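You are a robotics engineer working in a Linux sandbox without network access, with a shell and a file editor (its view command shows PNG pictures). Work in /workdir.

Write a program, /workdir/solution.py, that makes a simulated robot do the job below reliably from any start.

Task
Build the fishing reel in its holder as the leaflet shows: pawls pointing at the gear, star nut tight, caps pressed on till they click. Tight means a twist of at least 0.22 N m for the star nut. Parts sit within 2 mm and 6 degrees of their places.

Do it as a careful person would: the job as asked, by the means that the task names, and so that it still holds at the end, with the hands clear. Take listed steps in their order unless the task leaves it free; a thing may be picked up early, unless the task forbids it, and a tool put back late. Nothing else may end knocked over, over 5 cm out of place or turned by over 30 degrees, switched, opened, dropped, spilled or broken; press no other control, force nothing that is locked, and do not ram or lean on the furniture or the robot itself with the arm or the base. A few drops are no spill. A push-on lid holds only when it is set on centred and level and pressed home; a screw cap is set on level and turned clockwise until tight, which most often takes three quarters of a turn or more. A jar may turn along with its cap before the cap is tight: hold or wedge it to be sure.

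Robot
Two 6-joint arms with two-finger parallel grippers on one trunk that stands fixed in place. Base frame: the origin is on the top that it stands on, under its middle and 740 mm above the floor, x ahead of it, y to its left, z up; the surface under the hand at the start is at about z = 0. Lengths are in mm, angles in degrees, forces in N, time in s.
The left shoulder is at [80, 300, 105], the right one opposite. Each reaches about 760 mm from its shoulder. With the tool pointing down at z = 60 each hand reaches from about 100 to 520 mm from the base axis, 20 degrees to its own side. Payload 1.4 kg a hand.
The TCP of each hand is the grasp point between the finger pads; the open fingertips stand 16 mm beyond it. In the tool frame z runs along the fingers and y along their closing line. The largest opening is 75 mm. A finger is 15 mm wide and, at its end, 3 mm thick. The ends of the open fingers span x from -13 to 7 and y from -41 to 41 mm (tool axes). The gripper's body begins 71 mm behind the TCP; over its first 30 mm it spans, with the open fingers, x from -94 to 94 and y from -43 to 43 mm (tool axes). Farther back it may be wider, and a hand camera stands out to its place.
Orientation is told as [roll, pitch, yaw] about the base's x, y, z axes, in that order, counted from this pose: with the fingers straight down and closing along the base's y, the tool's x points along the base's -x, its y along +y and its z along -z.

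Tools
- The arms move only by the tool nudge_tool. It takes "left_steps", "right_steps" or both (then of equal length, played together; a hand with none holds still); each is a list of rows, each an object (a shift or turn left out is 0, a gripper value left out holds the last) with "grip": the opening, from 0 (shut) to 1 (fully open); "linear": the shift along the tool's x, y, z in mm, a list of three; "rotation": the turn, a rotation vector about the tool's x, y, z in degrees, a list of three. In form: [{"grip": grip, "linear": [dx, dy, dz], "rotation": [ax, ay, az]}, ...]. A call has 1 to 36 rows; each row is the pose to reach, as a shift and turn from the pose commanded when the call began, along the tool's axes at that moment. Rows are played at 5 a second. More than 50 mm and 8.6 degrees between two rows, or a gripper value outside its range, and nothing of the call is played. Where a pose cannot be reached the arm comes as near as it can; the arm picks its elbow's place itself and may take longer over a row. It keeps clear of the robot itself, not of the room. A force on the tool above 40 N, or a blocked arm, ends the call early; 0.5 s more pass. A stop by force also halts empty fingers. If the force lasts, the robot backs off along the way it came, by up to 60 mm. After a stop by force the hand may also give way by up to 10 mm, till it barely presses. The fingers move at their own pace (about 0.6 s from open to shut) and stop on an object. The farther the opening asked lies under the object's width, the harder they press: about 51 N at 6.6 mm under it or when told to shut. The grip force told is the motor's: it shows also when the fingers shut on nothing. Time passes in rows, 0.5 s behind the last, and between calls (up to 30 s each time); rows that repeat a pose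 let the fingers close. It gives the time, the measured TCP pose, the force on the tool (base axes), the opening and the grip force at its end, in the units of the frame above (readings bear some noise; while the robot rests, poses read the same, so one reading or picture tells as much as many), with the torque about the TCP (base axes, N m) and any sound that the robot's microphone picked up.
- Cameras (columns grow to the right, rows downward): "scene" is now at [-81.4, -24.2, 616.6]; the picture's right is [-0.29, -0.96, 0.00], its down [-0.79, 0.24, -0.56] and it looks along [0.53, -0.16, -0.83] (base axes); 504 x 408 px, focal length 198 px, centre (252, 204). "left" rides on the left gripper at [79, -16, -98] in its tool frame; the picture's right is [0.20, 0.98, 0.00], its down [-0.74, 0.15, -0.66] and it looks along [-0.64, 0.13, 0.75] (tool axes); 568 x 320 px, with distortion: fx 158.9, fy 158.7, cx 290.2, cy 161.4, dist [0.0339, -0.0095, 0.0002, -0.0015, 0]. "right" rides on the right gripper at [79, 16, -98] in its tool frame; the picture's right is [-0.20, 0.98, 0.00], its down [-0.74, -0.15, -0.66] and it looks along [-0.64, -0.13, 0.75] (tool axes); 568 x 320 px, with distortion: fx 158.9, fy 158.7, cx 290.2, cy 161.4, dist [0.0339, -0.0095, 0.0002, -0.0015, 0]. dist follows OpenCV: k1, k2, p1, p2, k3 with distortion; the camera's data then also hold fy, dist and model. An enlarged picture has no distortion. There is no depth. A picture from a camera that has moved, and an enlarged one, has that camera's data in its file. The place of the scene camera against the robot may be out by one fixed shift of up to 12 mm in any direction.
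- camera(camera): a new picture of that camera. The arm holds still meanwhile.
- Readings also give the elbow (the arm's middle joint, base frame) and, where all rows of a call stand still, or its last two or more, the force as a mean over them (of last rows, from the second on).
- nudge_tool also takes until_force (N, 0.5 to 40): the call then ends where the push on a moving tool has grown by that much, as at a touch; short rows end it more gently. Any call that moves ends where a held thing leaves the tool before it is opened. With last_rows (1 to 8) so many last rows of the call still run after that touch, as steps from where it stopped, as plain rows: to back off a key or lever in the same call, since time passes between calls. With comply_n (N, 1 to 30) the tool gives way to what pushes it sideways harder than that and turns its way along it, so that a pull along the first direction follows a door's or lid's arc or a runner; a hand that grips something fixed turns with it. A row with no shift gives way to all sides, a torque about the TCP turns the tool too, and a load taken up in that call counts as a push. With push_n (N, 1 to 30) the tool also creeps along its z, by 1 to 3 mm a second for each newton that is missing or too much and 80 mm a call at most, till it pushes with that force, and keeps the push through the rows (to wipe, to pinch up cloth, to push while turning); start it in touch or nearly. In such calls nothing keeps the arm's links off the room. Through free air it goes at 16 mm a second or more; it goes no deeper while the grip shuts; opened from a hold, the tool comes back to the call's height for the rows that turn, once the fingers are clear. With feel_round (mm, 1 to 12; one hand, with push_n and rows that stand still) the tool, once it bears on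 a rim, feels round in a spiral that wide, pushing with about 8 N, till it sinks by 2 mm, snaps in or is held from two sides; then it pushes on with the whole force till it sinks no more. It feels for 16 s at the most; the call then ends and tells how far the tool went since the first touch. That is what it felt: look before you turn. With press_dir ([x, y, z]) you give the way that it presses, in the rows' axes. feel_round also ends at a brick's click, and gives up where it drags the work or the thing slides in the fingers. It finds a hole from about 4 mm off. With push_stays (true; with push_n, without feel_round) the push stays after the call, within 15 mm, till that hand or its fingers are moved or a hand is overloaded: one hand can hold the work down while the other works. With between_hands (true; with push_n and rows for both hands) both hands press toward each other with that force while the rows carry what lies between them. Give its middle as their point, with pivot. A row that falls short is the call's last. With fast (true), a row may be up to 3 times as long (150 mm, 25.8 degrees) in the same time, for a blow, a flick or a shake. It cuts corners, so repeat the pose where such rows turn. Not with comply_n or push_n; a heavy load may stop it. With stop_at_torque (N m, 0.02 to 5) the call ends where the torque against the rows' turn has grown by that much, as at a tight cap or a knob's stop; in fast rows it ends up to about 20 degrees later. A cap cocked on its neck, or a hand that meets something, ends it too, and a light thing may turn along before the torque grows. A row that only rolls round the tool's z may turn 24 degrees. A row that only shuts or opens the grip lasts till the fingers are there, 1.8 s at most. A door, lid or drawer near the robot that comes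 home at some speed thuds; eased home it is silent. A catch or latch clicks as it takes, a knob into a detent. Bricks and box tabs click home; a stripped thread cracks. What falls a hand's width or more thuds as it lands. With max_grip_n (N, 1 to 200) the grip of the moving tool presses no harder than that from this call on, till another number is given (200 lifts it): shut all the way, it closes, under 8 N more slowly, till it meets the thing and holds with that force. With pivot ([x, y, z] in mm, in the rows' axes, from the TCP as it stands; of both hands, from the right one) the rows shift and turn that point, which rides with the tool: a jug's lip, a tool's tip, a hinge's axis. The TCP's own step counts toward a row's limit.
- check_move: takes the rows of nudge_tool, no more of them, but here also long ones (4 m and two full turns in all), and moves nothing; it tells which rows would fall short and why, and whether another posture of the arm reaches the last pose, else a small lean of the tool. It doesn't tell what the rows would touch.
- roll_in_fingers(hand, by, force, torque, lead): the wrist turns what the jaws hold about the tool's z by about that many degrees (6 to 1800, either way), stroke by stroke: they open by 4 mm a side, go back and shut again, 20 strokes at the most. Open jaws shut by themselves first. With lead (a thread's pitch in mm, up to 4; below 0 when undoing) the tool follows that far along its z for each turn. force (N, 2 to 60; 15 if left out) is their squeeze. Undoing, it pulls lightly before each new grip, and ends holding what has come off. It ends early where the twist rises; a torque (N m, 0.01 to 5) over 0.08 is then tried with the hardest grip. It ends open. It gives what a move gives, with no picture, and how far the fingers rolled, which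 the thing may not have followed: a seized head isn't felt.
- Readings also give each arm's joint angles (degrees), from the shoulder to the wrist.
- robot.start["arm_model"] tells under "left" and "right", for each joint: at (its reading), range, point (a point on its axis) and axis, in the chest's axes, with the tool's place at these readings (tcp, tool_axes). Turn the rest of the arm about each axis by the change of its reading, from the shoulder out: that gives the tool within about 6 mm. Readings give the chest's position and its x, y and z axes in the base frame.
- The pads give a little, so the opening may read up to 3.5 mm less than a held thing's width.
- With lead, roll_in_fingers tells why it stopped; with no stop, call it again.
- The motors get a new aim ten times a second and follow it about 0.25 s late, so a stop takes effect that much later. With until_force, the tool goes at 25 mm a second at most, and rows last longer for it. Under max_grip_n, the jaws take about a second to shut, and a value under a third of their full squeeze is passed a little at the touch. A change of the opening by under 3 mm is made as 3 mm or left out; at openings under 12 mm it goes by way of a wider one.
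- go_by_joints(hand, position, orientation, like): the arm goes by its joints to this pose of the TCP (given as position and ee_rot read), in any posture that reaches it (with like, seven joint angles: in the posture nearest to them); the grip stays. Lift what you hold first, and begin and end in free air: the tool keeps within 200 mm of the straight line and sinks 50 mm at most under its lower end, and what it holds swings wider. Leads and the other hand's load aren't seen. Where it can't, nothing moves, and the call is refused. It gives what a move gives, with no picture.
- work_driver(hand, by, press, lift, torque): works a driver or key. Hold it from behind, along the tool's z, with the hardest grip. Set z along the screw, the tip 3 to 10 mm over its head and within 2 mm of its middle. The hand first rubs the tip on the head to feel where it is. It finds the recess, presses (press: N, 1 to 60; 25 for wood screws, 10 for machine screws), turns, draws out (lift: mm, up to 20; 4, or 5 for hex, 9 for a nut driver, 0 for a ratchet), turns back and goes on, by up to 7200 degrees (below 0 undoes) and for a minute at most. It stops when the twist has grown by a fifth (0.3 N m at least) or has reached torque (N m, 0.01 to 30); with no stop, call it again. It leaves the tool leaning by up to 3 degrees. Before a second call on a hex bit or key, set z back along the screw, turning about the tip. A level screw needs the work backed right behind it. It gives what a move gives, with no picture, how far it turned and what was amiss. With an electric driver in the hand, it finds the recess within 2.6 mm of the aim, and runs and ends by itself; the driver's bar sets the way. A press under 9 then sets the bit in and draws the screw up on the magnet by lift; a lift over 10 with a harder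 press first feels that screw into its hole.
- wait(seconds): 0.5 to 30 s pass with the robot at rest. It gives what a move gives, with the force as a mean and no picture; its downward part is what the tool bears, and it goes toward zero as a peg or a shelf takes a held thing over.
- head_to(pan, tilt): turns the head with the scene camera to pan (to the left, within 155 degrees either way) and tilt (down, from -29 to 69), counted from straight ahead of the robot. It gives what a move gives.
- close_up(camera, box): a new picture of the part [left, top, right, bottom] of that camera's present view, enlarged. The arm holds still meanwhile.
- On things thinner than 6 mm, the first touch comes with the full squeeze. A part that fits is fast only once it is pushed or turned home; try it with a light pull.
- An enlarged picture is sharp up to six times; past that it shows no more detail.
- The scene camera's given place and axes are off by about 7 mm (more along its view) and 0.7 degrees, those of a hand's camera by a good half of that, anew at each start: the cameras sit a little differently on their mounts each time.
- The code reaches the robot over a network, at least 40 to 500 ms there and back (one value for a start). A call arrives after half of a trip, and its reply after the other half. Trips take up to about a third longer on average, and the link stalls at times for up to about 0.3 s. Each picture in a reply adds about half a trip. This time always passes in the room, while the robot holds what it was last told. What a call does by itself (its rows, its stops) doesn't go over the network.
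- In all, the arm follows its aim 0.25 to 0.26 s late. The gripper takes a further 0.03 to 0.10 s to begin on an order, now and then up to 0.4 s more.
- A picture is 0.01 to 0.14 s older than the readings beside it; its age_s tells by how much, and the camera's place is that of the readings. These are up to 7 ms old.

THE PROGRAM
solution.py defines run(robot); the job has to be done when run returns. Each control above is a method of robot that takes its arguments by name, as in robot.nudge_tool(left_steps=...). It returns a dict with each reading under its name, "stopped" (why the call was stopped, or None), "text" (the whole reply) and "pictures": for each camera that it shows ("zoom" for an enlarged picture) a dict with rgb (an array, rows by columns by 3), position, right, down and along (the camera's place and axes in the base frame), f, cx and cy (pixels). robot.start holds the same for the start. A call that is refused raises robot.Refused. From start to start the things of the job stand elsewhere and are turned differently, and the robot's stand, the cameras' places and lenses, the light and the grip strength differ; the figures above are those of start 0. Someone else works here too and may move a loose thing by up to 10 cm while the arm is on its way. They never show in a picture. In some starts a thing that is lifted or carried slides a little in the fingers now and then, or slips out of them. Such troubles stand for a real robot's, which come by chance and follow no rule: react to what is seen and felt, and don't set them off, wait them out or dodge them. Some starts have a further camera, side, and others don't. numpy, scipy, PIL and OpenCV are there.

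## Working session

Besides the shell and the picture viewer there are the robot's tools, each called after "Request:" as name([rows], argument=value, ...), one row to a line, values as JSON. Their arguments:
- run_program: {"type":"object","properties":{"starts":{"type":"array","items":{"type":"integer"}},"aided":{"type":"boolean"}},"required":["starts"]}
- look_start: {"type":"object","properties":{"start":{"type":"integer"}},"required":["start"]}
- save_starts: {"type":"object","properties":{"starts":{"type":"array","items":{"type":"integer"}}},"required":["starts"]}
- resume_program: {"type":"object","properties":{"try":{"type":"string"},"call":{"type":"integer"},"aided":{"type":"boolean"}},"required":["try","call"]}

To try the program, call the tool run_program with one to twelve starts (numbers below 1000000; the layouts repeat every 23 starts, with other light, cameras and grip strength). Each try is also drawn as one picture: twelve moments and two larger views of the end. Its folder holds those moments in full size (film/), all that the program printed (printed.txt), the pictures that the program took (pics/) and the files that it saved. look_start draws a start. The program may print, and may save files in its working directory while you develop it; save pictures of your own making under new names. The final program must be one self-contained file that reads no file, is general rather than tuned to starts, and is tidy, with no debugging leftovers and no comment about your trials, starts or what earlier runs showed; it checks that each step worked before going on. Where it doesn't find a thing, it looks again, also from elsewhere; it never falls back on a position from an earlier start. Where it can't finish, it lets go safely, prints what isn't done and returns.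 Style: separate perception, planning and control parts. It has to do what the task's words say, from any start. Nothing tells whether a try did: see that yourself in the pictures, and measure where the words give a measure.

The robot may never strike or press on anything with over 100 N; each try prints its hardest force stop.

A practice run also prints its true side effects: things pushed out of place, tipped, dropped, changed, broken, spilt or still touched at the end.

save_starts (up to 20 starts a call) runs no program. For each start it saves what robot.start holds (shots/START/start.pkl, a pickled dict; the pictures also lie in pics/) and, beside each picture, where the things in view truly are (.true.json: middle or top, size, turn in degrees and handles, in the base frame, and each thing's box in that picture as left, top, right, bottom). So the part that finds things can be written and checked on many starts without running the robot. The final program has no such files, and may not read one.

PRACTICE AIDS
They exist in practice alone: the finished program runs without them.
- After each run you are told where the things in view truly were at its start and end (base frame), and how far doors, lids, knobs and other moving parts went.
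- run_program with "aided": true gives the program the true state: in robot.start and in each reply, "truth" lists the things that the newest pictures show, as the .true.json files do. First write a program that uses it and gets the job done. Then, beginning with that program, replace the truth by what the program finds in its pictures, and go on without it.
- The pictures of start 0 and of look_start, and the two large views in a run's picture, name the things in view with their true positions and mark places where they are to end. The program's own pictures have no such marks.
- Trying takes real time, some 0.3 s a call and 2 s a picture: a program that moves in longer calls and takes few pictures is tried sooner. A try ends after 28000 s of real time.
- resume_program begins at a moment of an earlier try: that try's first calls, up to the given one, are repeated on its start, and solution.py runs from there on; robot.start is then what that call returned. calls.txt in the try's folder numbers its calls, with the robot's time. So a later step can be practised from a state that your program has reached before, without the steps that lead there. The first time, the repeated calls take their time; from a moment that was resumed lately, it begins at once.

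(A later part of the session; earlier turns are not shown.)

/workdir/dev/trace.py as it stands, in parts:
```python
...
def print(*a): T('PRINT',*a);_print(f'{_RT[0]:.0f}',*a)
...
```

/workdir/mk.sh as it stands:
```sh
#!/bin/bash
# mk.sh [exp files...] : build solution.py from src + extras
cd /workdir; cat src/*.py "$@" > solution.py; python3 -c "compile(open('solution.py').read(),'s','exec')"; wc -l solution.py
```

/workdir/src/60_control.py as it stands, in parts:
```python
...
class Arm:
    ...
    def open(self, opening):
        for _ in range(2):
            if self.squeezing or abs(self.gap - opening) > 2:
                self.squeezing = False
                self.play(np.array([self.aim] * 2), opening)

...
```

View /workdir/runs/053_start260/film.png

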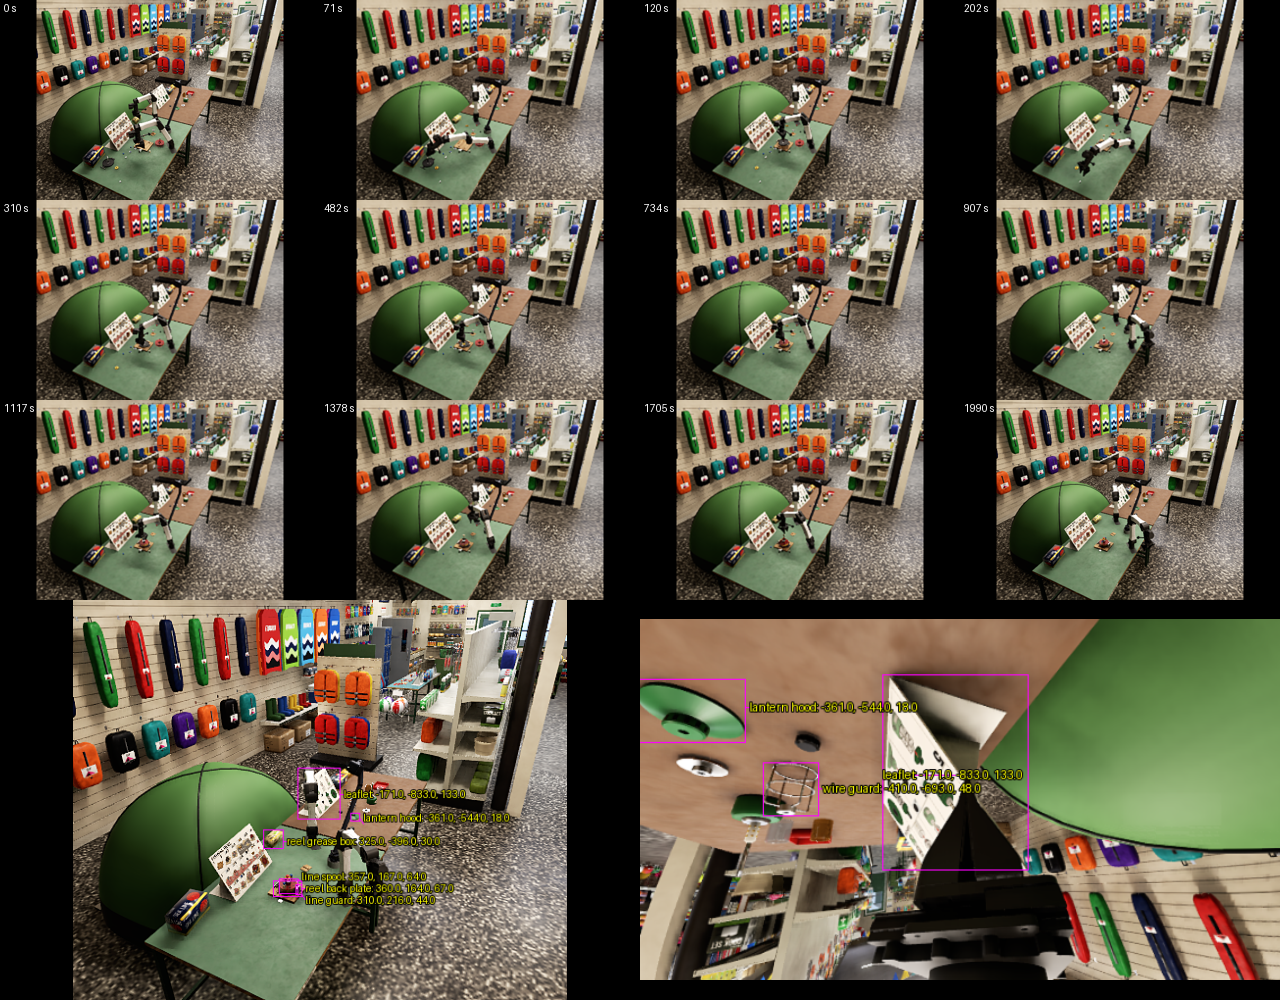

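```bash
cd /workdir && sed -n 1,175p src/60_control.py; grep -n "^STEPS" -A3 src/55_planning.py; cut -c1-220 dev/resume.py | head -30; cut -c1-200 res.py; ls runs/053_start260/pics | tail -8
```

```text
# ======================================================================================================
# Control: moving an arm
# ======================================================================================================

FULL_OPENING = 75.0
USUAL_TRAIL = np.array([0.2, 0.62, 0.38, 0.3, 0.43, 0.22])
MOST_SAG = np.array([0.15, 1.0, 1.0, 1.0, 0.4, 0.3])
JOINT_STIFFNESS = np.array([80.0, 80.0, 80.0, 10.0, 10.0, 10.0])


class Trouble(Exception):
    """A step went wrong, and has to be begun again."""


class Slip(Trouble):
    """The load has left the fingers."""


SETBACKS = (Trouble, ArithmeticError, ValueError, IndexError, cv2.error)  # a poor view may leave nothing to compute with


class Arm:
    """Moves one arm. Friction makes each joint trail its aim, so the aim is put ahead by what was seen of that."""

    def __init__(self, robot, side):
        self.robot, self.side = robot, side
        self.posture = Posture(side, robot.start)
        self.linkage = self.posture.linkage
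        self.eye = HandEye(robot, self.posture)
        self.aim = self.posture.read.copy()
        self.trail = USUAL_TRAIL * [[-1], [1]]
        self.aim_known, self.squeezing = True, False
        self.way_back, self.answers = [], {}
        self.push = 0.0
        self.clicks = 0
        self.reply = robot.start
        self.load = self.grasp = self.partner = None

    @property
    def tool(self):
        return self.posture.tool

    @property
    def gap(self):
        return self.posture.gap

    @property
    def parked(self):
        return bool(np.abs(self.posture.read - self.linkage.station(*PARKED)).max() < 6)

    def note(self, reply):
        self.reply = reply
        self.posture.note(reply)
        self.clicks += any(sound in reply["text"] for sound in ("click", "snap"))
        if self.load:
            self.load.pose = self.tool @ self.grasp.part

    def rows(self, aims, opening=None):
        """Joint aims as rows, with turns that go on steadily past half a turn."""
        back, turn, rows = self.linkage.tool(self.aim).inverse(), np.zeros(3), []
        for step in (back @ self.linkage.tool(aim) for aim in aims):
            short = rotation_vector(step.R)
            turn = short if norm(short - turn) < 180 else short - 360 * unit(short)
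            rows.append({"linear": step.p.tolist(), "rotation": turn.tolist()})
        if opening is not None:
            rows[0]["grip"] = float(np.clip(opening / FULL_OPENING, 0, 1))
        return {self.side + "_steps": rows}

    def verdict(self, stations):
        """What the robot says of a way through some joint readings, with the fingers as they stand; nothing moves."""
        aims = [self.aim] + [joints + self.trail.mean(0) for joints in stations]
        aims = np.concatenate([np.linspace(a, b, 1 + 35 // len(stations))[1:] for a, b in zip(aims, aims[1:])] + [aims[-1:]])
        try:
            return self.robot.check_move(**self.rows(aims))["text"]
        except self.robot.Refused:
            return ""

    def may_pass(self, stations):
        return not stations or "would meet" not in self.verdict(stations)

    def may_reach(self, joints):
        """Whether the robot lets the arm stand like this, once the other arm is parked."""
        key = (*np.round(joints / 2), round(self.gap / 5), self.partner.parked)
        if key not in self.answers:
            text = self.verdict([joints])
            self.answers[key] = "no clear posture" not in text or "other arm" in text and not self.partner.parked
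        return self.answers[key]

    def play(self, aims, opening=None, **options):
        """Plays rows of joint aims; tells whether all were played."""
        aims = np.clip(aims, LOWEST_JOINTS + 0.3, HIGHEST_JOINTS - 0.3)
        aims[:, 2] = np.maximum(aims[:, 2], FOREARM_BEND + 1)
        for batch in np.split(aims, range(36, len(aims), 36)):
            try:
                self.note(self.robot.nudge_tool(**self.rows(batch, opening), **options))
            except self.robot.Refused as refusal:
                raise Trouble(f"a move was refused: {refusal}") from None
            passed, self.aim = [self.aim, *batch], batch[-1]
            refused = re.search(r"as far as the arm can: row (\d+)", self.reply["text"])
            stopped = refused or self.reply["stopped"]
            if self.reply["stopped"]:
                self.lose_aim()
                self.partner.lose_aim()
            elif refused:
                self.posture.shun(passed[int(refused[1])])
                self.lose_aim()
                self.find_aim(passed[max(int(refused[1]) - 2, 0)])
            if self.load and (self.gap < self.grasp.hold.width - 6 or "left the tool" in self.reply["text"]):
                raise Slip(f"the {self.load.kind.name} slipped out of the fingers")
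            if stopped:
                return False
        return True

    def follow(self, path, opening=None, free=False, push=0.0, **options):
        """Goes through joint readings, pushing down with some force by the end.

        After a slow move through free air, it notes how far each joint trails.
        """
        self.find_aim()
        middle, half = self.trail.mean(0), (self.trail[1] - self.trail[0]) / 2
        lead, last, aims = np.clip((self.ahead - middle) / half, -1, 1), self.posture.read, []
        for joints, force in zip(path, np.linspace(self.push, push, len(path) + 1)[1:]):
            lead, last = np.clip(lead + (joints - last) / 0.06, -1, 1), joints
            aims.append(joints + middle + lead * half + self.bend(joints, force))
        self.push = push
        done = self.play(self.in_steps(aims + aims[-1:]), opening, **options)
        if done and free and not push:
            surprise = np.clip(self.ahead - middle - lead * half, -0.3, 0.3) * (np.abs(lead) > 0.99)
            middle = np.clip(middle + 0.25 * surprise, -MOST_SAG, MOST_SAG)
            half = np.clip(half + 0.2 * surprise * lead, 0.4 * USUAL_TRAIL, 2.5 * USUAL_TRAIL)
            self.trail = middle + half * [[-1], [1]]
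        return done

    @property
    def ahead(self):
        """How far the aim is ahead of the joints, apart from what the load and the push need."""
        return self.aim - self.posture.read - self.bend(self.posture.read, self.push)

    def bend(self, joints, push):
        """How far the aim has to be ahead of the joints for the hand to bear its load and push down with a force."""
        force = (self.load.kind.weight if self.load else 0.0) - push
        levers = np.degrees(self.linkage.twist(joints, self.linkage.tool(joints)((0, 0, 12)))[2]) / 1000
        return np.degrees(levers * force / JOINT_STIFFNESS)

    def in_steps(self, aims):
        """Puts in rows where two aims lie too far apart."""
        rows = [self.aim]
        for aim in aims:
            for count in itertools.count(2):
                between = np.linspace(rows[-1], aim, count)
                poses = [self.linkage.tool(joints) for joints in between]
                if all(norm(a.p - b.p) < 46 and a.turn_to(b) < 8 for a, b in zip(poses, poses[1:])):
                    break
            rows += list(between[1:])
        return np.array(rows[1:])

    def travel(self, stations, pace=40.0):
        """Goes by the joints from station to station, slowing down at each."""
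        path = [self.posture.read]
        for last, station in zip(path + stations, stations):
            poses = [self.linkage.tool(joints) for joints in np.linspace(last, station, 7)]
            rows = sum(max(norm(a.p - b.p) / pace, a.turn_to(b) / 7.0) for a, b in zip(poses, poses[1:]))
            if rows > 0.02:
                share = np.linspace(0, 1, 2 + math.ceil(1.25 * rows))[1:]
                share = share - np.sin(2 * math.pi * share) / (8 * math.pi)
                path += [last + part * (station - last) for part in share]
        done = self.follow(path[1:] or path)
        misses = np.abs(path - self.posture.read).max(1)
        self.way_back = path[misses.argmin()::-1]
        if done and misses[-1] > 6:
            self.lose_aim()
        if not done or misses[-1] > 6:
            self.posture.shun(self.posture.read, path[-1])
            raise Trouble("the arm was stopped on its way")
91:STEPS = SEATS[:5] + SEATS[1:3] + SEATS[5:]  # the pawls are checked once more before the spool hides them
92-CLICKING = (SPINDLE_CAP, HANDLE_CAP)
93-
94-
import base64,zlib
_RESUME=(0,pickle.loads(zlib.decompress(base64.b64decode(b'eJzt3HlAFGX/APBdQBTxzAtNEzVfSYs8wjzSWUFFxdfEPDBPwI1FEBAW7zvxguxwNMsr9fUtPNJM80CdRfHCAxA80zRERMMrM3vT8re4M8vO7hzPHM8z87P5/pHOM888z+f5Ps8cO7s5y2PplDf0urKYjvuleZpN0
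import sys,glob,pickle,base64,zlib,os
run,k=sys.argv[1],int(sys.argv[2]);d=glob.glob(f'runs/{run}*')[0];b=open(f'{d}/state{k}.pkl','rb').read()
open('dev/resume.py','w').write(f"import base64,zlib\n_RESUME=({k},pickle.loads(zlib.decompress(base64.b64decode({base64.b64encode(zlib.compress(b))!r}))))\n")
os.system('./mk.sh dev/trace.py dev/resume.py '+' '.join(sys.argv[3:]));print('try',d.split('/')[-1],'call',pickle.loads(b)['n'])
982_zoom.json
982_zoom.png
996_zoom.json
996_zoom.png
997_zoom.json
997_zoom.png
998_zoom.json
998_zoom.png
```

```bash
cd /workdir && python3 - <<'E'
import glob,cv2,numpy as np,json
for s in range(250,262):
    fs=sorted(glob.glob(f'runs/053_start{s}/pics/*.png'),key=lambda f:int(f.split('/')[-1].split('_')[0]))
    n=sum('close_up' in l or 'camera' in l for l in open(f'runs/053_start{s}/calls.txt'))
    print(s,len(fs),n,[f.split('/')[-1] for f in fs[-4:]])
E
```

```text
250 427 424 ['1465_zoom.png', '1478_zoom.png', '1479_zoom.png', '1480_zoom.png']
251 427 423 ['1611_zoom.png', '1621_zoom.png', '1622_zoom.png', '1623_zoom.png']
252 656 653 ['1720_zoom.png', '1731_zoom.png', '1732_zoom.png', '1733_zoom.png']
253 442 438 ['1481_zoom.png', '1493_zoom.png', '1494_zoom.png', '1495_zoom.png']
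254 397 394 ['1364_zoom.png', '1373_zoom.png', '1374_zoom.png', '1375_zoom.png']
255 412 408 ['1471_zoom.png', '1480_zoom.png', '1481_zoom.png', '1482_zoom.png']
256 470 466 ['1460_zoom.png', '1473_zoom.png', '1474_zoom.png', '1475_zoom.png']
257 420 417 ['1424_zoom.png', '1434_zoom.png', '1435_zoom.png', '1436_zoom.png']
258 535 532 ['1858_zoom.png', '1871_zoom.png', '1872_zoom.png', '1873_zoom.png']
259 441 437 ['1511_zoom.png', '1521_zoom.png', '1522_zoom.png', '1523_zoom.png']
260 402 398 ['2065_zoom.png', '2078_zoom.png', '2079_zoom.png', '2080_zoom.png']
261 394 391 ['1418_zoom.png', '1429_zoom.png', '1430_zoom.png', '1431_zoom.png']
```

```bash
cd /workdir && cat > ends.py <<'E'
import glob,cv2,numpy as np,sys
ims=[]
for d in sorted(glob.glob(f'runs/{sys.argv[1]}_start*')):
    fs=sorted(glob.glob(f'{d}/pics/*.png'),key=lambda f:int(f.split('/')[-1].split('_')[0]))
    im=cv2.resize(cv2.imread(fs[int(sys.argv[2])]),(568,320));cv2.putText(im,d[-3:],(5,25),0,.9,(0,255,255),2);ims.append(im)
while len(ims)%3: ims.append(ims[0]*0)
cv2.imwrite('v/a.png',np.vstack([np.hstack(ims[i:i+3]) for i in range(0,len(ims),3)]))
E
python3 ends.py 053 -2; sed -n 120,175p dev/trace.py | cut -c1-260; cat exp/one.py | head -20
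```

```text
        f=getattr(s._r,k)
        def g(**kw):
            s.n+=1;r=f(**kw)
            if r.get('truth'): _truth(r['truth']);_LT[0]=r['truth']
            return r
        return g
_print=print
def print(*a): T('PRINT',*a);_print(f'{_RT[0]:.0f}',*a)
_run=run
_RESUME=None
def _resume(robot,k,st):
    r=robot.wait(seconds=0.5);r['pictures']={n:robot.camera(camera=n)['pictures'][n] for n in('scene','left','right')}
    robot.start=r;robot.n+=st['n'];b=Builder(robot);K={k.name:k for k in [*globals().values(),*FALLEN_KINDS] if isinstance(k,Kind)}
    for nm,p,R,state,m,u in st['things']:
        t=Thing(K[nm],Pose(p,R),{K[a]:v for a,v in m.items()},u);t.state=state;t.turned=state==LOOSE or k in(11,12) and nm=='spool';b.scene.things.append(t)
    b.fitted={seat:min(b.scene.all_of(seat.kind,FITTED),key=lambda t:norm(t.pose.p-b.seat_pose(seat).p)) for seat in SEATS[:k]}
    b.scene.bare,b.scene.foreign,b.scene.searched=st['maps'];b.scene.map_clutter()
    for a,x in zip(b.arms,st['arms']):
        a.aim,a.trail,a.posture.errors,a.posture.covariance=x[:4];a.eye.mount=Pose(*x[4:6])
    _hook(b,k,st)
def _hook(b,k,st):
    try:
        b.fitter=b.arms[1]
        for seat in STEPS[STEPS.index(SEATS[k]):]: b.fit(seat)
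    except Stuck as e: print('not done:',e)
    b.finish()
def run(robot):
    try: _resume(_Robot(robot),*_RESUME) if _RESUME else _run(_Robot(robot))
    except Exception: print(traceback.format_exc()[-900:])
    T('END cpu',time.process_time())
def _hook(b,k,st):
    try:
        b.fitter=b.arms[1];b.fit(SEATS[k])
    except Stuck as e: print('not done:',e)
```

View /workdir/v/a.png

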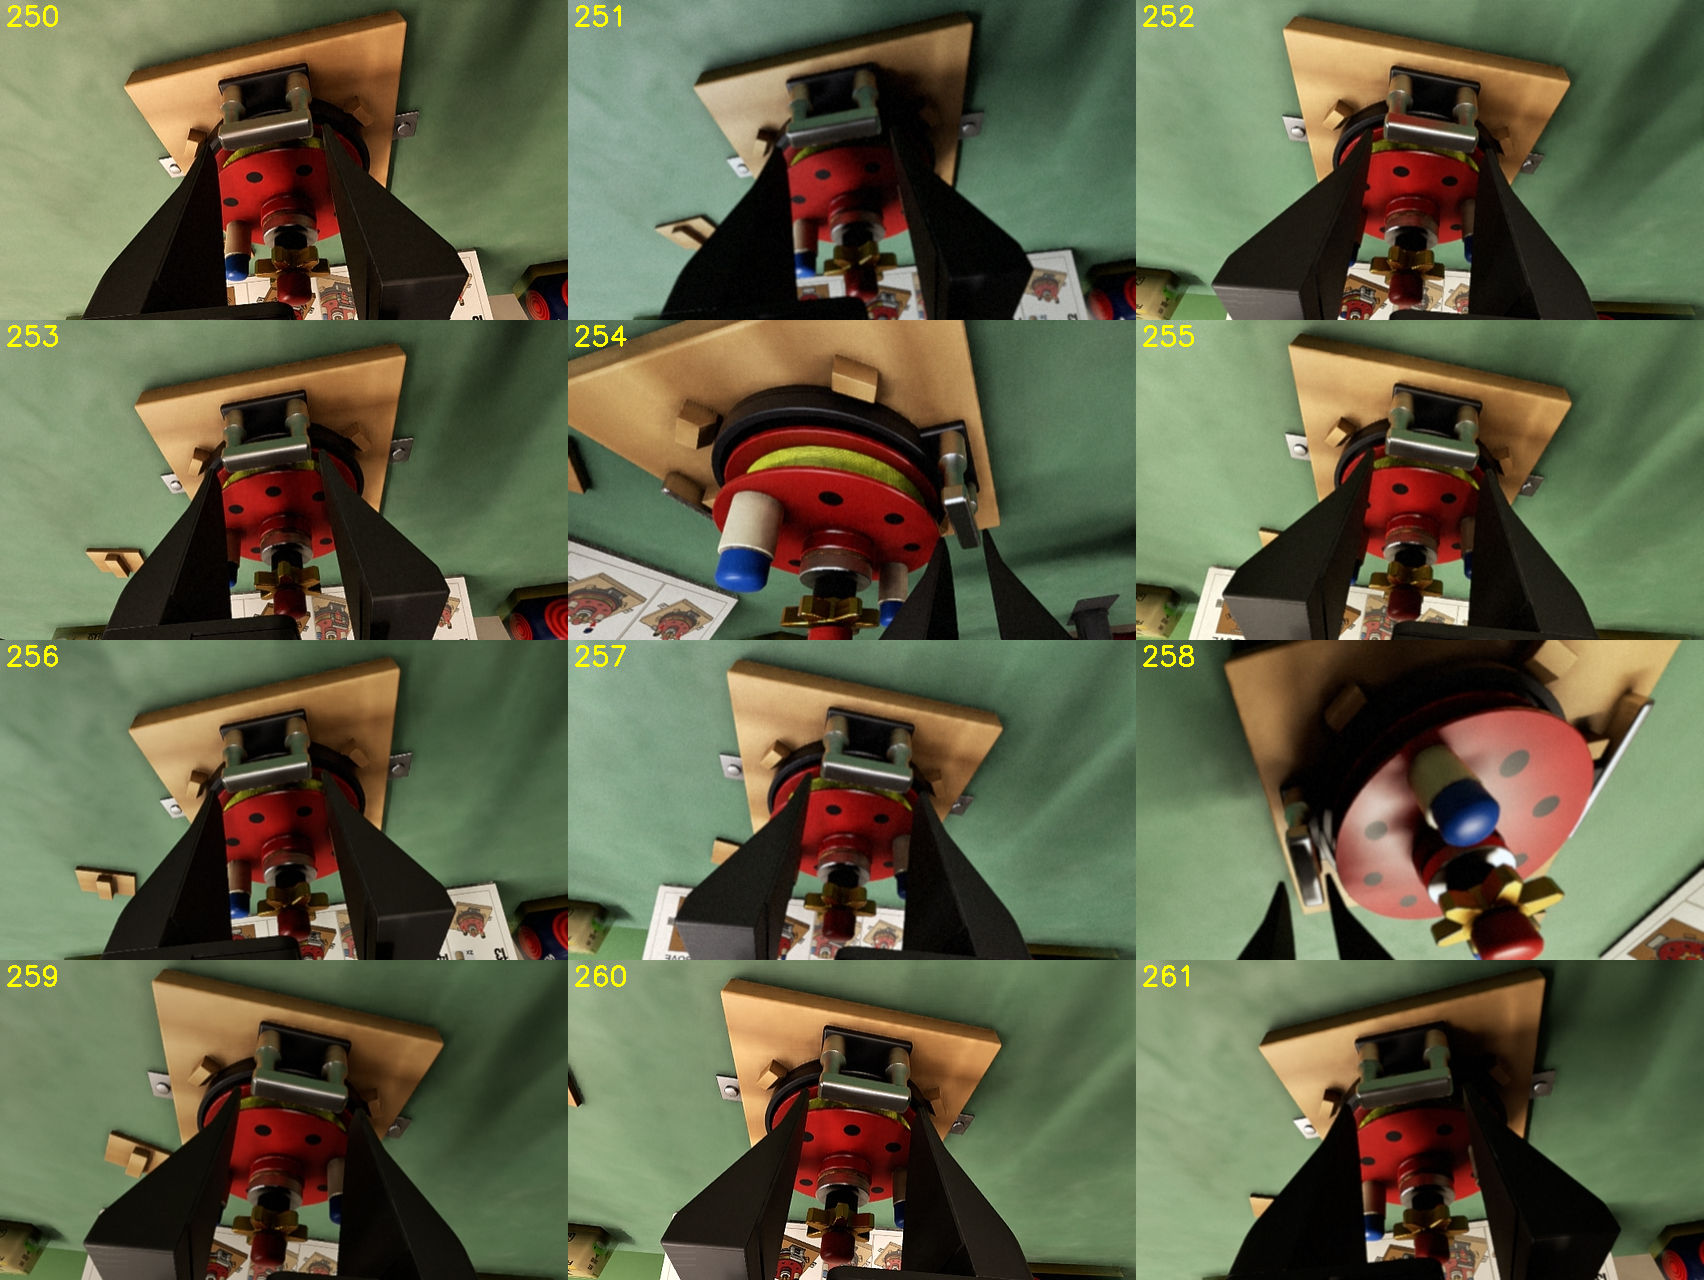

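Request:
run_program(starts=[262,263,264,265,266,267,268,269,270,271,272], aided=false)

```text
start 262: the program ran to its end; ended at 2057 s after 1395 calls; force stops 0; side effects: none; picture: runs/054_start262/film.png
truly, at the start (base frame, mm): reel back plate middle [292.0, 389.0, 49.0], turned 36.0 degrees; check pawl middle [543.0, 375.0, 5.0], turned -83.0 degrees; ratchet gear middle [800.0, 451.0, 5.0], turned 116.0 degrees; ball bearing middle [665.0, 303.0, 4.0], turned 121.0 degrees; line spool middle [165.0, 75.0, 29.0], turned -117.0 degrees; ball bearing middle [431.0, 330.0, 4.0], turned 83.0 degrees; cork washer middle [434.0, 21.0, 17.0], turned -165.0 degrees; pressure plate middle [106.0, -55.0, 4.0], turned -143.0 degrees; spacer sleeve middle [335.0, -89.0, 6.0], turned -141.0 degrees; reel handle middle [76.0, -20.0, 13.0], turned -64.0 degrees; reel handle middle [291.0, -211.0, 13.0], turned -99.0 degrees; line guard middle [500.0, 332.0, 21.0], turned 142.0 degrees; star nut middle [201.0, -129.0, 6.0], turned -76.0 degrees; spindle cap middle [33.0, -104.0, 7.0], turned -124.0 degrees; handle cap middle [503.0, 121.0, 7.0], turned 160.0 degrees; handle cap middle [529.0, 172.0, 7.0], turned 109.0 degrees
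truly, at the end (base frame, mm): reel back plate middle [360.0, 164.0, 67.0], turned -136.0 degrees; check pawl middle [335.0, 145.0, 29.0], turned 43.0 degrees; ball bearing middle [357.0, 167.0, 68.0], turned 89.0 degrees; line spool middle [357.0, 167.0, 64.0], turned -37.0 degrees; ball bearing middle [357.0, 167.0, 38.0], turned 42.0 degrees; cork washer middle [357.0, 167.0, 73.0], turned -171.0 degrees; pressure plate middle [357.0, 167.0, 79.0], turned -89.0 degrees; reel handle middle [324.0, 191.0, 72.0], turned 4.0 degrees; reel handle middle [390.0, 142.0, 72.0], turned -61.0 degrees; line guard middle [310.0, 216.0, 44.0], turned 44.0 degrees; star nut middle [357.0, 167.0, 100.0], turned -101.0 degrees; spindle cap middle [357.0, 167.0, 115.0], turned -170.0 degrees; handle cap middle [324.0, 192.0, 92.0], turned 169.0 degrees; handle cap middle [390.0, 143.0, 92.0], turned 101.0 degrees; leaflet middle [-171.0, -833.0, 133.0], turned -135.0 degrees; lantern hood middle [-361.0, -544.0, 18.0], turned -135.0 degrees
The reel is built.

start 263: the program ran to its end; ended at 1842 s after 1461 calls; force stops 0; side effects: none; picture: runs/054_start263/film.png
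truly, at the start (base frame, mm): reel back plate middle [289.0, 393.0, 49.0], turned 110.0 degrees; check pawl middle [403.0, 592.0, 5.0], turned -135.0 degrees; ratchet gear middle [668.0, 274.0, 5.0], turned 112.0 degrees; line spool middle [197.0, 113.0, 29.0], turned 45.0 degrees; cork washer middle [383.0, 91.0, 17.0], turned -147.0 degrees; pressure plate middle [251.0, -5.0, 4.0], turned 45.0 degrees; spacer sleeve middle [158.0, -69.0, 6.0], turned -12.0 degrees; reel handle middle [341.0, 30.0, 13.0], turned -22.0 degrees; reel handle middle [329.0, -28.0, 13.0], turned -150.0 degrees; line guard middle [742.0, 413.0, 21.0], turned -97.0 degrees; star nut middle [140.0, 15.0, 6.0], turned -105.0 degrees; spindle cap middle [110.0, -54.0, 7.0], turned -76.0 degrees; handle cap middle [629.0, 379.0, 7.0], turned -168.0 degrees; handle cap middle [526.0, 165.0, 7.0], turned 5.0 degrees; reel grease box middle [325.0, -325.0, 30.0], turned -137.0 degrees; leaflet middle [586.0, -19.0, 133.0], turned -133.0 degrees
truly, at the end (base frame, mm): reel back plate middle [361.0, 235.0, 67.0], turned -136.0 degrees; check pawl middle [336.0, 216.0, 29.0], turned 44.0 degrees; ratchet gear middle [358.0, 237.0, 29.0], turned 84.0 degrees; line spool middle [358.0, 237.0, 64.0], turned 47.0 degrees; pressure plate middle [358.0, 237.0, 79.0], turned 72.0 degrees; reel handle middle [330.0, 207.0, 72.0], turned 68.0 degrees; line guard middle [311.0, 286.0, 44.0], turned -136.0 degrees; star nut middle [358.0, 238.0, 100.0], turned -100.0 degrees; spindle cap middle [358.0, 238.0, 115.0], turned -3.0 degrees; handle cap middle [330.0, 207.0, 92.0], turned 135.0 degrees; handle cap middle [386.0, 267.0, 92.0], turned 8.0 degrees; leaflet middle [-171.0, -763.0, 133.0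], turned -135.0 degrees; lantern hood middle [-361.0, -474.0, 18.0], turned -135.0 degrees; wire guard middle [-410.0, -622.0, 48.0], turned -135.0 degrees
Once more: the pawl isn't where it was
Once more: the gear slipped out of the fingers
Once more: the line guard can't be brought to its place
The reel is built.

start 264: the program ran to its end; ended at 1993 s after 1379 calls; force stops 0; side effects: none; picture: runs/054_start264/film.png
truly, at the start (base frame, mm): reel back plate middle [274.0, 338.0, 49.0], turned -87.0 degrees; check pawl middle [581.0, 389.0, 5.0], turned -118.0 degrees; ratchet gear middle [576.0, 323.0, 5.0], turned 32.0 degrees; ball bearing middle [781.0, 350.0, 4.0], turned -79.0 degrees; line spool middle [123.0, 106.0, 29.0], turned -12.0 degrees; ball bearing middle [656.0, 252.0, 4.0], turned 144.0 degrees; cork washer middle [404.0, -52.0, 17.0], turned -133.0 degrees; pressure plate middle [228.0, -249.0, 4.0], turned 138.0 degrees; spacer sleeve middle [315.0, -80.0, 6.0], turned -80.0 degrees; reel handle middle [250.0, 139.0, 13.0], turned 158.0 degrees; reel handle middle [265.0, 56.0, 13.0], turned 50.0 degrees; line guard middle [459.0, 333.0, 21.0], turned 78.0 degrees; star nut middle [123.0, -56.0, 6.0], turned -25.0 degrees; spindle cap middle [163.0, -205.0, 7.0], turned -167.0 degrees; handle cap middle [620.0, 186.0, 7.0], turned -23.0 degrees; handle cap middle [478.0, 132.0, 7.0], turned -141.0 degrees
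truly, at the end (base frame, mm): reel back plate middle [359.0, 164.0, 67.0], turned -136.0 degrees; check pawl middle [379.0, 189.0, 29.0], turned -135.0 degrees; ratchet gear middle [357.0, 167.0, 30.0], turned -1.0 degrees; ball bearing middle [356.0, 167.0, 68.0], turned -107.0 degrees; line spool middle [356.0, 167.0, 65.0], turned 64.0 degrees; ball bearing middle [357.0, 167.0, 38.0], turned 129.0 degrees; cork washer middle [356.0, 167.0, 74.0], turned -121.0 degrees; pressure plate middle [357.0, 167.0, 79.0], turned -104.0 degrees; reel handle middle [374.0, 205.0, 72.0], turned -171.0 degrees; reel handle middle [339.0, 131.0, 73.0], turned 7.0 degrees; line guard middle [309.0, 216.0, 44.0], turned 45.0 degrees; star nut middle [356.0, 167.0, 101.0], turned 45.0 degrees; spindle cap middle [356.0, 167.0, 115.0], turned -137.0 degrees; handle cap middle [375.0, 204.0, 92.0], turned -3.0 degrees; handle cap middle [338.0, 131.0, 92.0], turned -153.0 degrees; leaflet middle [-171.0, -833.0, 133.0], turned -135.0 degrees
The reel is built.

start 265: the program ran to its end; ended at 2661 s after 1875 calls; force stops 0; side effects: none; picture: runs/054_start265/film.png
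truly, at the start (base frame, mm): reel back plate middle [644.0, 414.0, 49.0], turned 135.0 degrees; check pawl middle [549.0, 505.0, 5.0], turned 43.0 degrees; check pawl middle [592.0, 570.0, 5.0], turned 20.0 degrees; ratchet gear middle [785.0, 312.0, 5.0], turned -136.0 degrees; ball bearing middle [779.0, 522.0, 4.0], turned -138.0 degrees; line spool middle [150.0, 110.0, 29.0], turned 67.0 degrees; ball bearing middle [692.0, 260.0, 4.0], turned -128.0 degrees; cork washer middle [399.0, 53.0, 17.0], turned -134.0 degrees; pressure plate middle [314.0, -162.0, 4.0], turned 52.0 degrees; spacer sleeve middle [229.0, 200.0, 6.0], turned -172.0 degrees; reel handle middle [335.0, -45.0, 13.0], turned -75.0 degrees; reel handle middle [163.0, 285.0, 13.0], turned 151.0 degrees; line guard middle [506.0, 448.0, 21.0], turned 0.0 degrees; star nut middle [279.0, -78.0, 6.0], turned 3.0 degrees; handle cap middle [479.0, 293.0, 7.0], turned -23.0 degrees; handle cap middle [521.0, 210.0, 7.0], turned -164.0 degrees
truly, at the end (base frame, mm): reel back plate middle [360.0, 235.0, 67.0], turned -136.0 degrees; check pawl middle [335.0, 216.0, 29.0], turned 44.0 degrees; check pawl middle [379.0, 260.0, 29.0], turned -135.0 degrees; ratchet gear middle [357.0, 238.0, 30.0], turned 178.0 degrees; ball bearing middle [357.0, 238.0, 68.0], turned 172.0 degrees; line spool middle [357.0, 238.0, 65.0], turned 63.0 degrees; ball bearing middle [358.0, 237.0, 38.0], turned -135.0 degrees; cork washer middle [357.0, 238.0, 74.0], turned -108.0 degrees; pressure plate middle [357.0, 238.0, 79.0], turned 96.0 degrees; spacer sleeve middle [357.0, 237.0, 89.0], turned -172.0 degrees; reel handle middle [376.0, 274.0, 73.0], turned 84.0 degrees; reel handle middle [339.0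, 201.0, 73.0], turned -19.0 degrees; line guard middle [310.0, 286.0, 44.0], turned -136.0 degrees; star nut middle [357.0, 238.0, 101.0], turned 104.0 degrees; handle cap middle [376.0, 274.0, 92.0], turned -19.0 degrees; handle cap middle [339.0, 201.0, 92.0], turned -177.0 degrees
Once more: the handle isn't where it was
The reel is built.

start 266: the program ran to its end; ended at 1947 s after 1561 calls; force stops 0; side effects: none; picture: runs/054_start266/film.png
truly, at the start (base frame, mm): reel back plate middle [480.0, 312.0, 49.0], turned 85.0 degrees; check pawl middle [375.0, 457.0, 5.0], turned -159.0 degrees; check pawl middle [559.0, 425.0, 5.0], turned 122.0 degrees; ratchet gear middle [562.0, 525.0, 5.0], turned 127.0 degrees; ball bearing middle [291.0, 416.0, 4.0], turned 134.0 degrees; line spool middle [234.0, 265.0, 29.0], turned 137.0 degrees; ball bearing middle [414.0, 491.0, 4.0], turned -98.0 degrees; cork washer middle [308.0, -49.0, 17.0], turned -155.0 degrees; pressure plate middle [295.0, 49.0, 4.0], turned -174.0 degrees; reel handle middle [365.0, -83.0, 13.0], turned -167.0 degrees; line guard middle [355.0, 524.0, 21.0], turned 110.0 degrees; handle cap middle [602.0, 114.0, 7.0], turned -92.0 degrees; handle cap middle [556.0, 131.0, 7.0], turned -97.0 degrees; reel grease box middle [325.0, -396.0, 30.0], turned -137.0 degrees; washer rest middle [308.0, -49.0, 8.0], turned -155.0 degrees; leaflet middle [601.0, -83.0, 133.0], turned -135.0 degrees
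truly, at the end (base frame, mm): reel back plate middle [360.0, 164.0, 67.0], turned -136.0 degrees; check pawl middle [335.0, 145.0, 29.0], turned 42.0 degrees; check pawl middle [380.0, 189.0, 29.0], turned -135.0 degrees; ratchet gear middle [357.0, 167.0, 29.0], turned 61.0 degrees; ball bearing middle [358.0, 167.0, 38.0], turned 76.0 degrees; line spool middle [358.0, 167.0, 64.0], turned 44.0 degrees; ball bearing middle [357.0, 167.0, 68.0], turned -145.0 degrees; pressure plate middle [358.0, 167.0, 79.0], turned -165.0 degrees; line guard middle [310.0, 216.0, 44.0], turned 44.0 degrees; handle cap middle [328.0, 138.0, 92.0], turned -139.0 degrees; handle cap middle [387.0, 196.0, 92.0], turned -83.0 degrees; leaflet middle [-171.0, -833.0, 133.0], turned -135.0 degrees; reel grease box middle [325.0, -396.0, 30.0], turned -137.0 degrees; lantern hood middle [-361.0, -544.0, 18.0], turned -135.0 degrees
Once more: the back plate can't be reached this way
Once more: the sleeve isn't where it was
The reel is built.

start 267: the program ran to its end; ended at 1816 s after 1442 calls; force stops 0; side effects: none; picture: runs/054_start267/film.png
truly, at the start (base frame, mm): reel back plate middle [283.0, -56.0, 49.0], turned 144.0 degrees; ratchet gear middle [230.0, 55.0, 5.0], turned 12.0 degrees; ball bearing middle [518.0, -33.0, 4.0], turned -66.0 degrees; line spool middle [245.0, -412.0, 29.0], turned -128.0 degrees; ball bearing middle [376.0, 87.0, 4.0], turned 37.0 degrees; cork washer middle [654.0, -231.0, 17.0], turned -65.0 degrees; pressure plate middle [803.0, -274.0, 4.0], turned 171.0 degrees; spacer sleeve middle [476.0, -356.0, 6.0], turned -77.0 degrees; reel handle middle [311.0, -286.0, 13.0], turned -98.0 degrees;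 reel handle middle [551.0, -538.0, 13.0], turned -55.0 degrees; line guard middle [168.0, -3.0, 21.0], turned -137.0 degrees; star nut middle [431.0, -445.0, 6.0], turned -55.0 degrees; handle cap middle [490.0, -74.0, 7.0], turned -85.0 degrees; handle cap middle [502.0, -265.0, 7.0], turned -47.0 degrees; sea line box middle [354.0, 354.0, 55.0], turned -37.0 degrees; washer rest middle [654.0, -231.0, 8.0], turned -65.0 degrees
truly, at the end (base frame, mm): reel back plate middle [402.0, -205.0, 67.0], turned -46.0 degrees; ball bearing middle [400.0, -208.0, 38.0], turned -92.0 degrees; line spool middle [399.0, -207.0, 64.0], turned -44.0 degrees; ball bearing middle [399.0, -208.0, 68.0], turned -12.0 degrees; cork washer middle [399.0, -208.0, 73.0], turned -76.0 degrees; pressure plate middle [399.0, -208.0, 79.0], turned 170.0 degrees; reel handle middle [370.0, -179.0, 72.0], turned -81.0 degrees; line guard middle [351.0, -255.0, 44.0], turned 134.0 degrees; star nut middle [399.0, -208.0, 100.0], turned -132.0 degrees; spindle cap middle [399.0, -208.0, 115.0], turned -9.0 degrees; handle cap middle [370.0, -179.0, 92.0], turned -69.0 degrees
Once more: the bearing isn't where it was
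Once more: the bearing isn't where it was
The reel is built.

start 268: the program ran to its end; ended at 2419 s after 1505 calls; force stops 0; side effects: none; picture: runs/054_start268/film.png
truly, at the start (base frame, mm): reel back plate middle [258.0, -54.0, 49.0], turned 128.0 degrees; check pawl middle [208.0, -197.0, 5.0], turned 35.0 degrees; check pawl middle [66.0, -62.0, 5.0], turned 102.0 degrees; ratchet gear middle [257.0, 126.0, 5.0], turned 138.0 degrees; ball bearing middle [156.0, 177.0, 4.0], turned -78.0 degrees; line spool middle [345.0, -383.0, 29.0], turned 36.0 degrees; ball bearing middle [204.0, 211.0, 4.0], turned 71.0 degrees; cork washer middle [597.0, -292.0, 17.0], turned -63.0 degrees; pressure plate middle [540.0, -113.0, 4.0], turned -140.0 degrees; spacer sleeve middle [518.0, -477.0, 6.0], turned 75.0 degrees; reel handle middle [807.0, -388.0, 13.0], turned 93.0 degrees; line guard middle [264.0, -317.0, 21.0], turned -64.0 degrees; star nut middle [545.0, -349.0, 6.0], turned -165.0 degrees; spindle cap middle [740.0, -485.0, 7.0], turned 51.0 degrees; handle cap middle [338.0, 88.0, 7.0], turned -114.0 degrees; handle cap middle [420.0, -1.0, 7.0], turned -26.0 degrees
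truly, at the end (base frame, mm): reel back plate middle [403.0, -206.0, 67.0], turned -45.0 degrees; ratchet gear middle [400.0, -209.0, 30.0], turned 90.0 degrees; line spool middle [401.0, -208.0, 65.0], turned -26.0 degrees; ball bearing middle [401.0, -208.0, 38.0], turned 11.0 degrees; cork washer middle [401.0, -209.0, 74.0], turned -46.0 degrees; pressure plate middle [401.0, -208.0, 79.0], turned -153.0 degrees; reel handle middle [364.0, -190.0, 73.0], turned 118.0 degrees; line guard middle [352.0, -256.0, 44.0], turned -45.0 degrees; star nut middle [400.0, -208.0, 101.0], turned -165.0 degrees; spindle cap middle [400.0, -208.0, 115.0], turned 67.0 degrees; handle cap middle [438.0, -226.0, 92.0], turned -156.0 degrees; handle cap middle [364.0, -190.0, 92.0], turned -52.0 degrees
Once more: the back plate slipped out of the fingers
Once more: the pawl isn't where it was
The reel is built.

start 269: the program ran to its end; ended at 2151 s after 1477 calls; force stops 0; side effects: none; picture: runs/054_start269/film.png
truly, at the start (base frame, mm): reel back plate middle [515.0, 390.0, 49.0], turned -135.0 degrees; check pawl middle [385.0, 499.0, 5.0], turned 14.0 degrees; check pawl middle [408.0, 448.0, 5.0], turned -116.0 degrees; ratchet gear middle [607.0, 600.0, 5.0], turned -6.0 degrees; line spool middle [240.0, 133.0, 29.0], turned 130.0 degrees; cork washer middle [343.0, 35.0, 17.0], turned -152.0 degrees; reel handle middle [433.0, 75.0, 13.0], turned 141.0 degrees; line guard middle [647.0, 319.0, 21.0], turned 119.0 degrees; handle cap middle [608.0, 294.0, 7.0], turned 70.0 degrees; handle cap middle [428.0, 358.0, 7.0], turned -142.0 degrees; reel grease box middle [325.0, -325.0, 30.0], turned -137.0 degrees; washer rest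 middle [343.0, 35.0, 8.0], turned -152.0 degrees; leaflet middle [578.0, -21.0, 133.0], turned -136.0 degrees
truly, at the end (base frame, mm): reel back plate middle [360.0, 235.0, 67.0], turned -136.0 degrees; check pawl middle [380.0, 260.0, 29.0], turned -138.0 degrees; check pawl middle [335.0, 216.0, 29.0], turned 41.0 degrees; ratchet gear middle [357.0, 237.0, 30.0], turned -24.0 degrees; line spool middle [357.0, 237.0, 65.0], turned -109.0 degrees; cork washer middle [357.0, 237.0, 74.0], turned -120.0 degrees; reel handle middle [344.0, 199.0, 73.0], turned 78.0 degrees; line guard middle [310.0, 286.0, 44.0], turned -136.0 degrees; handle cap middle [371.0, 276.0, 92.0], turned 38.0 degrees; handle cap middle [344.0, 199.0, 92.0], turned -176.0 degrees; leaflet middle [-171.0, -763.0, 133.0], turned -135.0 degrees; lantern hood middle [-361.0, -474.0, 18.0], turned -135.0 degrees; reel grease box middle [325.0, -325.0, 30.0], turned -137.0 degrees; wire guard middle [-410.0, -622.0, 48.0], turned -135.0 degrees
Once more: the pressure plate isn't where it was
Once more: the pressure plate isn't where it was
Once more: the line guard slipped out of the fingers
The reel is built.

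start 270: the program ran to its end; ended at 1986 s after 1570 calls; force stops 0; side effects: none; picture: runs/054_start270/film.png
truly, at the start (base frame, mm): reel back plate middle [267.0, -90.0, 49.0], turned -20.0 degrees; ratchet gear middle [168.0, 108.0, 5.0], turned 164.0 degrees; ball bearing middle [152.0, 31.0, 4.0], turned 111.0 degrees; line spool middle [341.0, -381.0, 29.0], turned -139.0 degrees; ball bearing middle [276.0, 85.0, 4.0], turned 60.0 degrees; cork washer middle [625.0, -220.0, 17.0], turned -44.0 degrees; pressure plate middle [468.0, -107.0, 4.0], turned -153.0 degrees; spacer sleeve middle [634.0, -322.0, 6.0], turned 24.0 degrees; reel handle middle [714.0, -305.0, 13.0], turned -157.0 degrees; line guard middle [145.0, -199.0, 21.0], turned 165.0 degrees; handle cap middle [414.0, 150.0, 7.0], turned 140.0 degrees; handle cap middle [444.0, 24.0, 7.0], turned 166.0 degrees; sea line box middle [354.0, 354.0, 55.0], turned -37.0 degrees; washer rest middle [625.0, -220.0, 8.0], turned -44.0 degrees; leaflet middle [628.0, 30.0, 133.0], turned -45.0 degrees
truly, at the end (base frame, mm): reel back plate middle [402.0, -205.0, 67.0], turned -46.0 degrees; line spool middle [399.0, -208.0, 65.0], turned -27.0 degrees; cork washer middle [399.0, -207.0, 74.0], turned -45.0 degrees; pressure plate middle [399.0, -208.0, 79.0], turned -170.0 degrees; reel handle middle [362.0, -190.0, 73.0], turned -140.0 degrees; line guard middle [350.0, -255.0, 44.0], turned 134.0 degrees; star nut middle [399.0, -208.0, 101.0], turned -166.0 degrees; spindle cap middle [399.0, -208.0, 115.0], turned 129.0 degrees; handle cap middle [436.0, -226.0, 92.0], turned 50.0 degrees; handle cap middle [362.0, -189.0, 92.0], turned 140.0 degrees
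Once more: the pawl isn't where it was
Once more: the pawl isn't where it was
The reel is built.

start 271: the program ran to its end; ended at 1681 s after 1487 calls; force stops 0; side effects: none; picture: runs/054_start271/film.png
truly, at the start (base frame, mm): reel back plate middle [247.0, -50.0, 49.0], turned -45.0 degrees; check pawl middle [265.0, 100.0, 5.0], turned -78.0 degrees; check pawl middle [127.0, 29.0, 5.0], turned 106.0 degrees; ratchet gear middle [311.0, 157.0, 5.0], turned 108.0 degrees; ball bearing middle [284.0, -193.0, 4.0], turned 125.0 degrees; line spool middle [304.0, -324.0, 29.0], turned -6.0 degrees; ball bearing middle [364.0, -76.0, 4.0], turned -73.0 degrees; cork washer middle [553.0, -268.0, 17.0], turned -22.0 degrees; pressure plate middle [559.0, -575.0, 4.0], turned 113.0 degrees; spacer sleeve middle [435.0, -362.0, 6.0], turned -123.0 degrees; reel handle middle [663.0, -247.0, 13.0], turned 66.0 degrees; line guard middle [364.0, 116.0, 21.0], turned 108.0 degrees; star nut middle [645.0, -343.0, 6.0], turned -41.0 degrees; spindle cap middle [823.0, -376.0, 7.0], turned -57.0 degrees; handle cap middle [430.0, 51.0, 7.0], turned -30.0 degrees; handle cap middle [515.0, -113.0, 7.0], turned -88.0 degrees
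truly, at the end (base frame, mm): reel back plate middle [402.0, -205.0, 67.0], turned -46.0 degrees; ratchet gear middle [399.0, -208.0, 30.0], turned 66.0 degrees; line spool middle [399.0, -208.0, 65.0], turned -31.0 degrees; pressure plate middle [400.0, -208.0, 79.0], turned 157.0 degrees; reel handle middle [365.0, -186.0, 73.0], turned 158.0 degrees; line guard middle [350.0, -255.0, 44.0], turned 134.0 degrees; star nut middle [399.0, -208.0, 101.0], turned 15.0 degrees; spindle cap middle [399.0, -208.0, 115.0], turned -29.0 degrees; handle cap middle [364.0, -186.0, 92.0], turned -92.0 degrees; handle cap middle [434.0, -229.0, 92.0], turned -104.0 degrees; sea line box middle [354.0, 353.0, 55.0], turned -37.0 degrees
Once more: the pawl has to be taken anew
Once more: the handle can't be reached this way
The reel is built.

start 272: the program ran to its end; ended at 1621 s after 1363 calls; force stops 0; side effects: none; picture: runs/054_start272/film.png
truly, at the start (base frame, mm): reel back plate middle [211.0, 384.0, 49.0], turned -23.0 degrees; check pawl middle [428.0, 377.0, 5.0], turned 57.0 degrees; ratchet gear middle [528.0, 458.0, 5.0], turned 28.0 degrees; ball bearing middle [521.0, 330.0, 4.0], turned 11.0 degrees; line spool middle [178.0, 169.0, 29.0], turned 48.0 degrees; cork washer middle [264.0, 74.0, 17.0], turned -147.0 degrees; pressure plate middle [253.0, -156.0, 4.0], turned -92.0 degrees; spacer sleeve middle [89.0, -86.0, 6.0], turned 112.0 degrees; reel handle middle [419.0, 126.0, 13.0], turned -121.0 degrees; reel handle middle [387.0, 90.0, 13.0], turned -172.0 degrees; line guard middle [299.0, 536.0, 21.0], turned 147.0 degrees; star nut middle [165.0, 18.0, 6.0], turned -86.0 degrees; spindle cap middle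 [297.0, -88.0, 7.0], turned -30.0 degrees; handle cap middle [553.0, 281.0, 7.0], turned -177.0 degrees; handle cap middle [485.0, 237.0, 7.0], turned 173.0 degrees; reel grease box middle [325.0, -325.0, 30.0], turned -137.0 degrees
truly, at the end (base frame, mm): reel back plate middle [361.0, 235.0, 67.0], turned -136.0 degrees; check pawl middle [335.0, 216.0, 29.0], turned 44.0 degrees; ratchet gear middle [358.0, 238.0, 30.0], turned -1.0 degrees; ball bearing middle [358.0, 237.0, 38.0], turned -5.0 degrees; line spool middle [358.0, 238.0, 65.0], turned 63.0 degrees; pressure plate middle [358.0, 238.0, 79.0], turned -48.0 degrees; reel handle middle [340.0, 201.0, 72.0], turned 167.0 degrees; reel handle middle [376.0, 274.0, 73.0], turned -92.0 degrees; line guard middle [310.0, 286.0, 44.0], turned 44.0 degrees; star nut middle [358.0, 238.0, 101.0], turned -16.0 degrees; handle cap middle [376.0, 274.0, 92.0], turned 173.0 degrees; handle cap middle [340.0, 201.0, 92.0], turned 148.0 degrees; leaflet middle [-171.0, -763.0, 133.0], turned -135.0 degrees; lantern hood middle [-361.0, -474.0, 18.0], turned -135.0 degrees; reel grease box middle [325.0, -325.0, 30.0], turned -137.0 degrees
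The reel is built.
```

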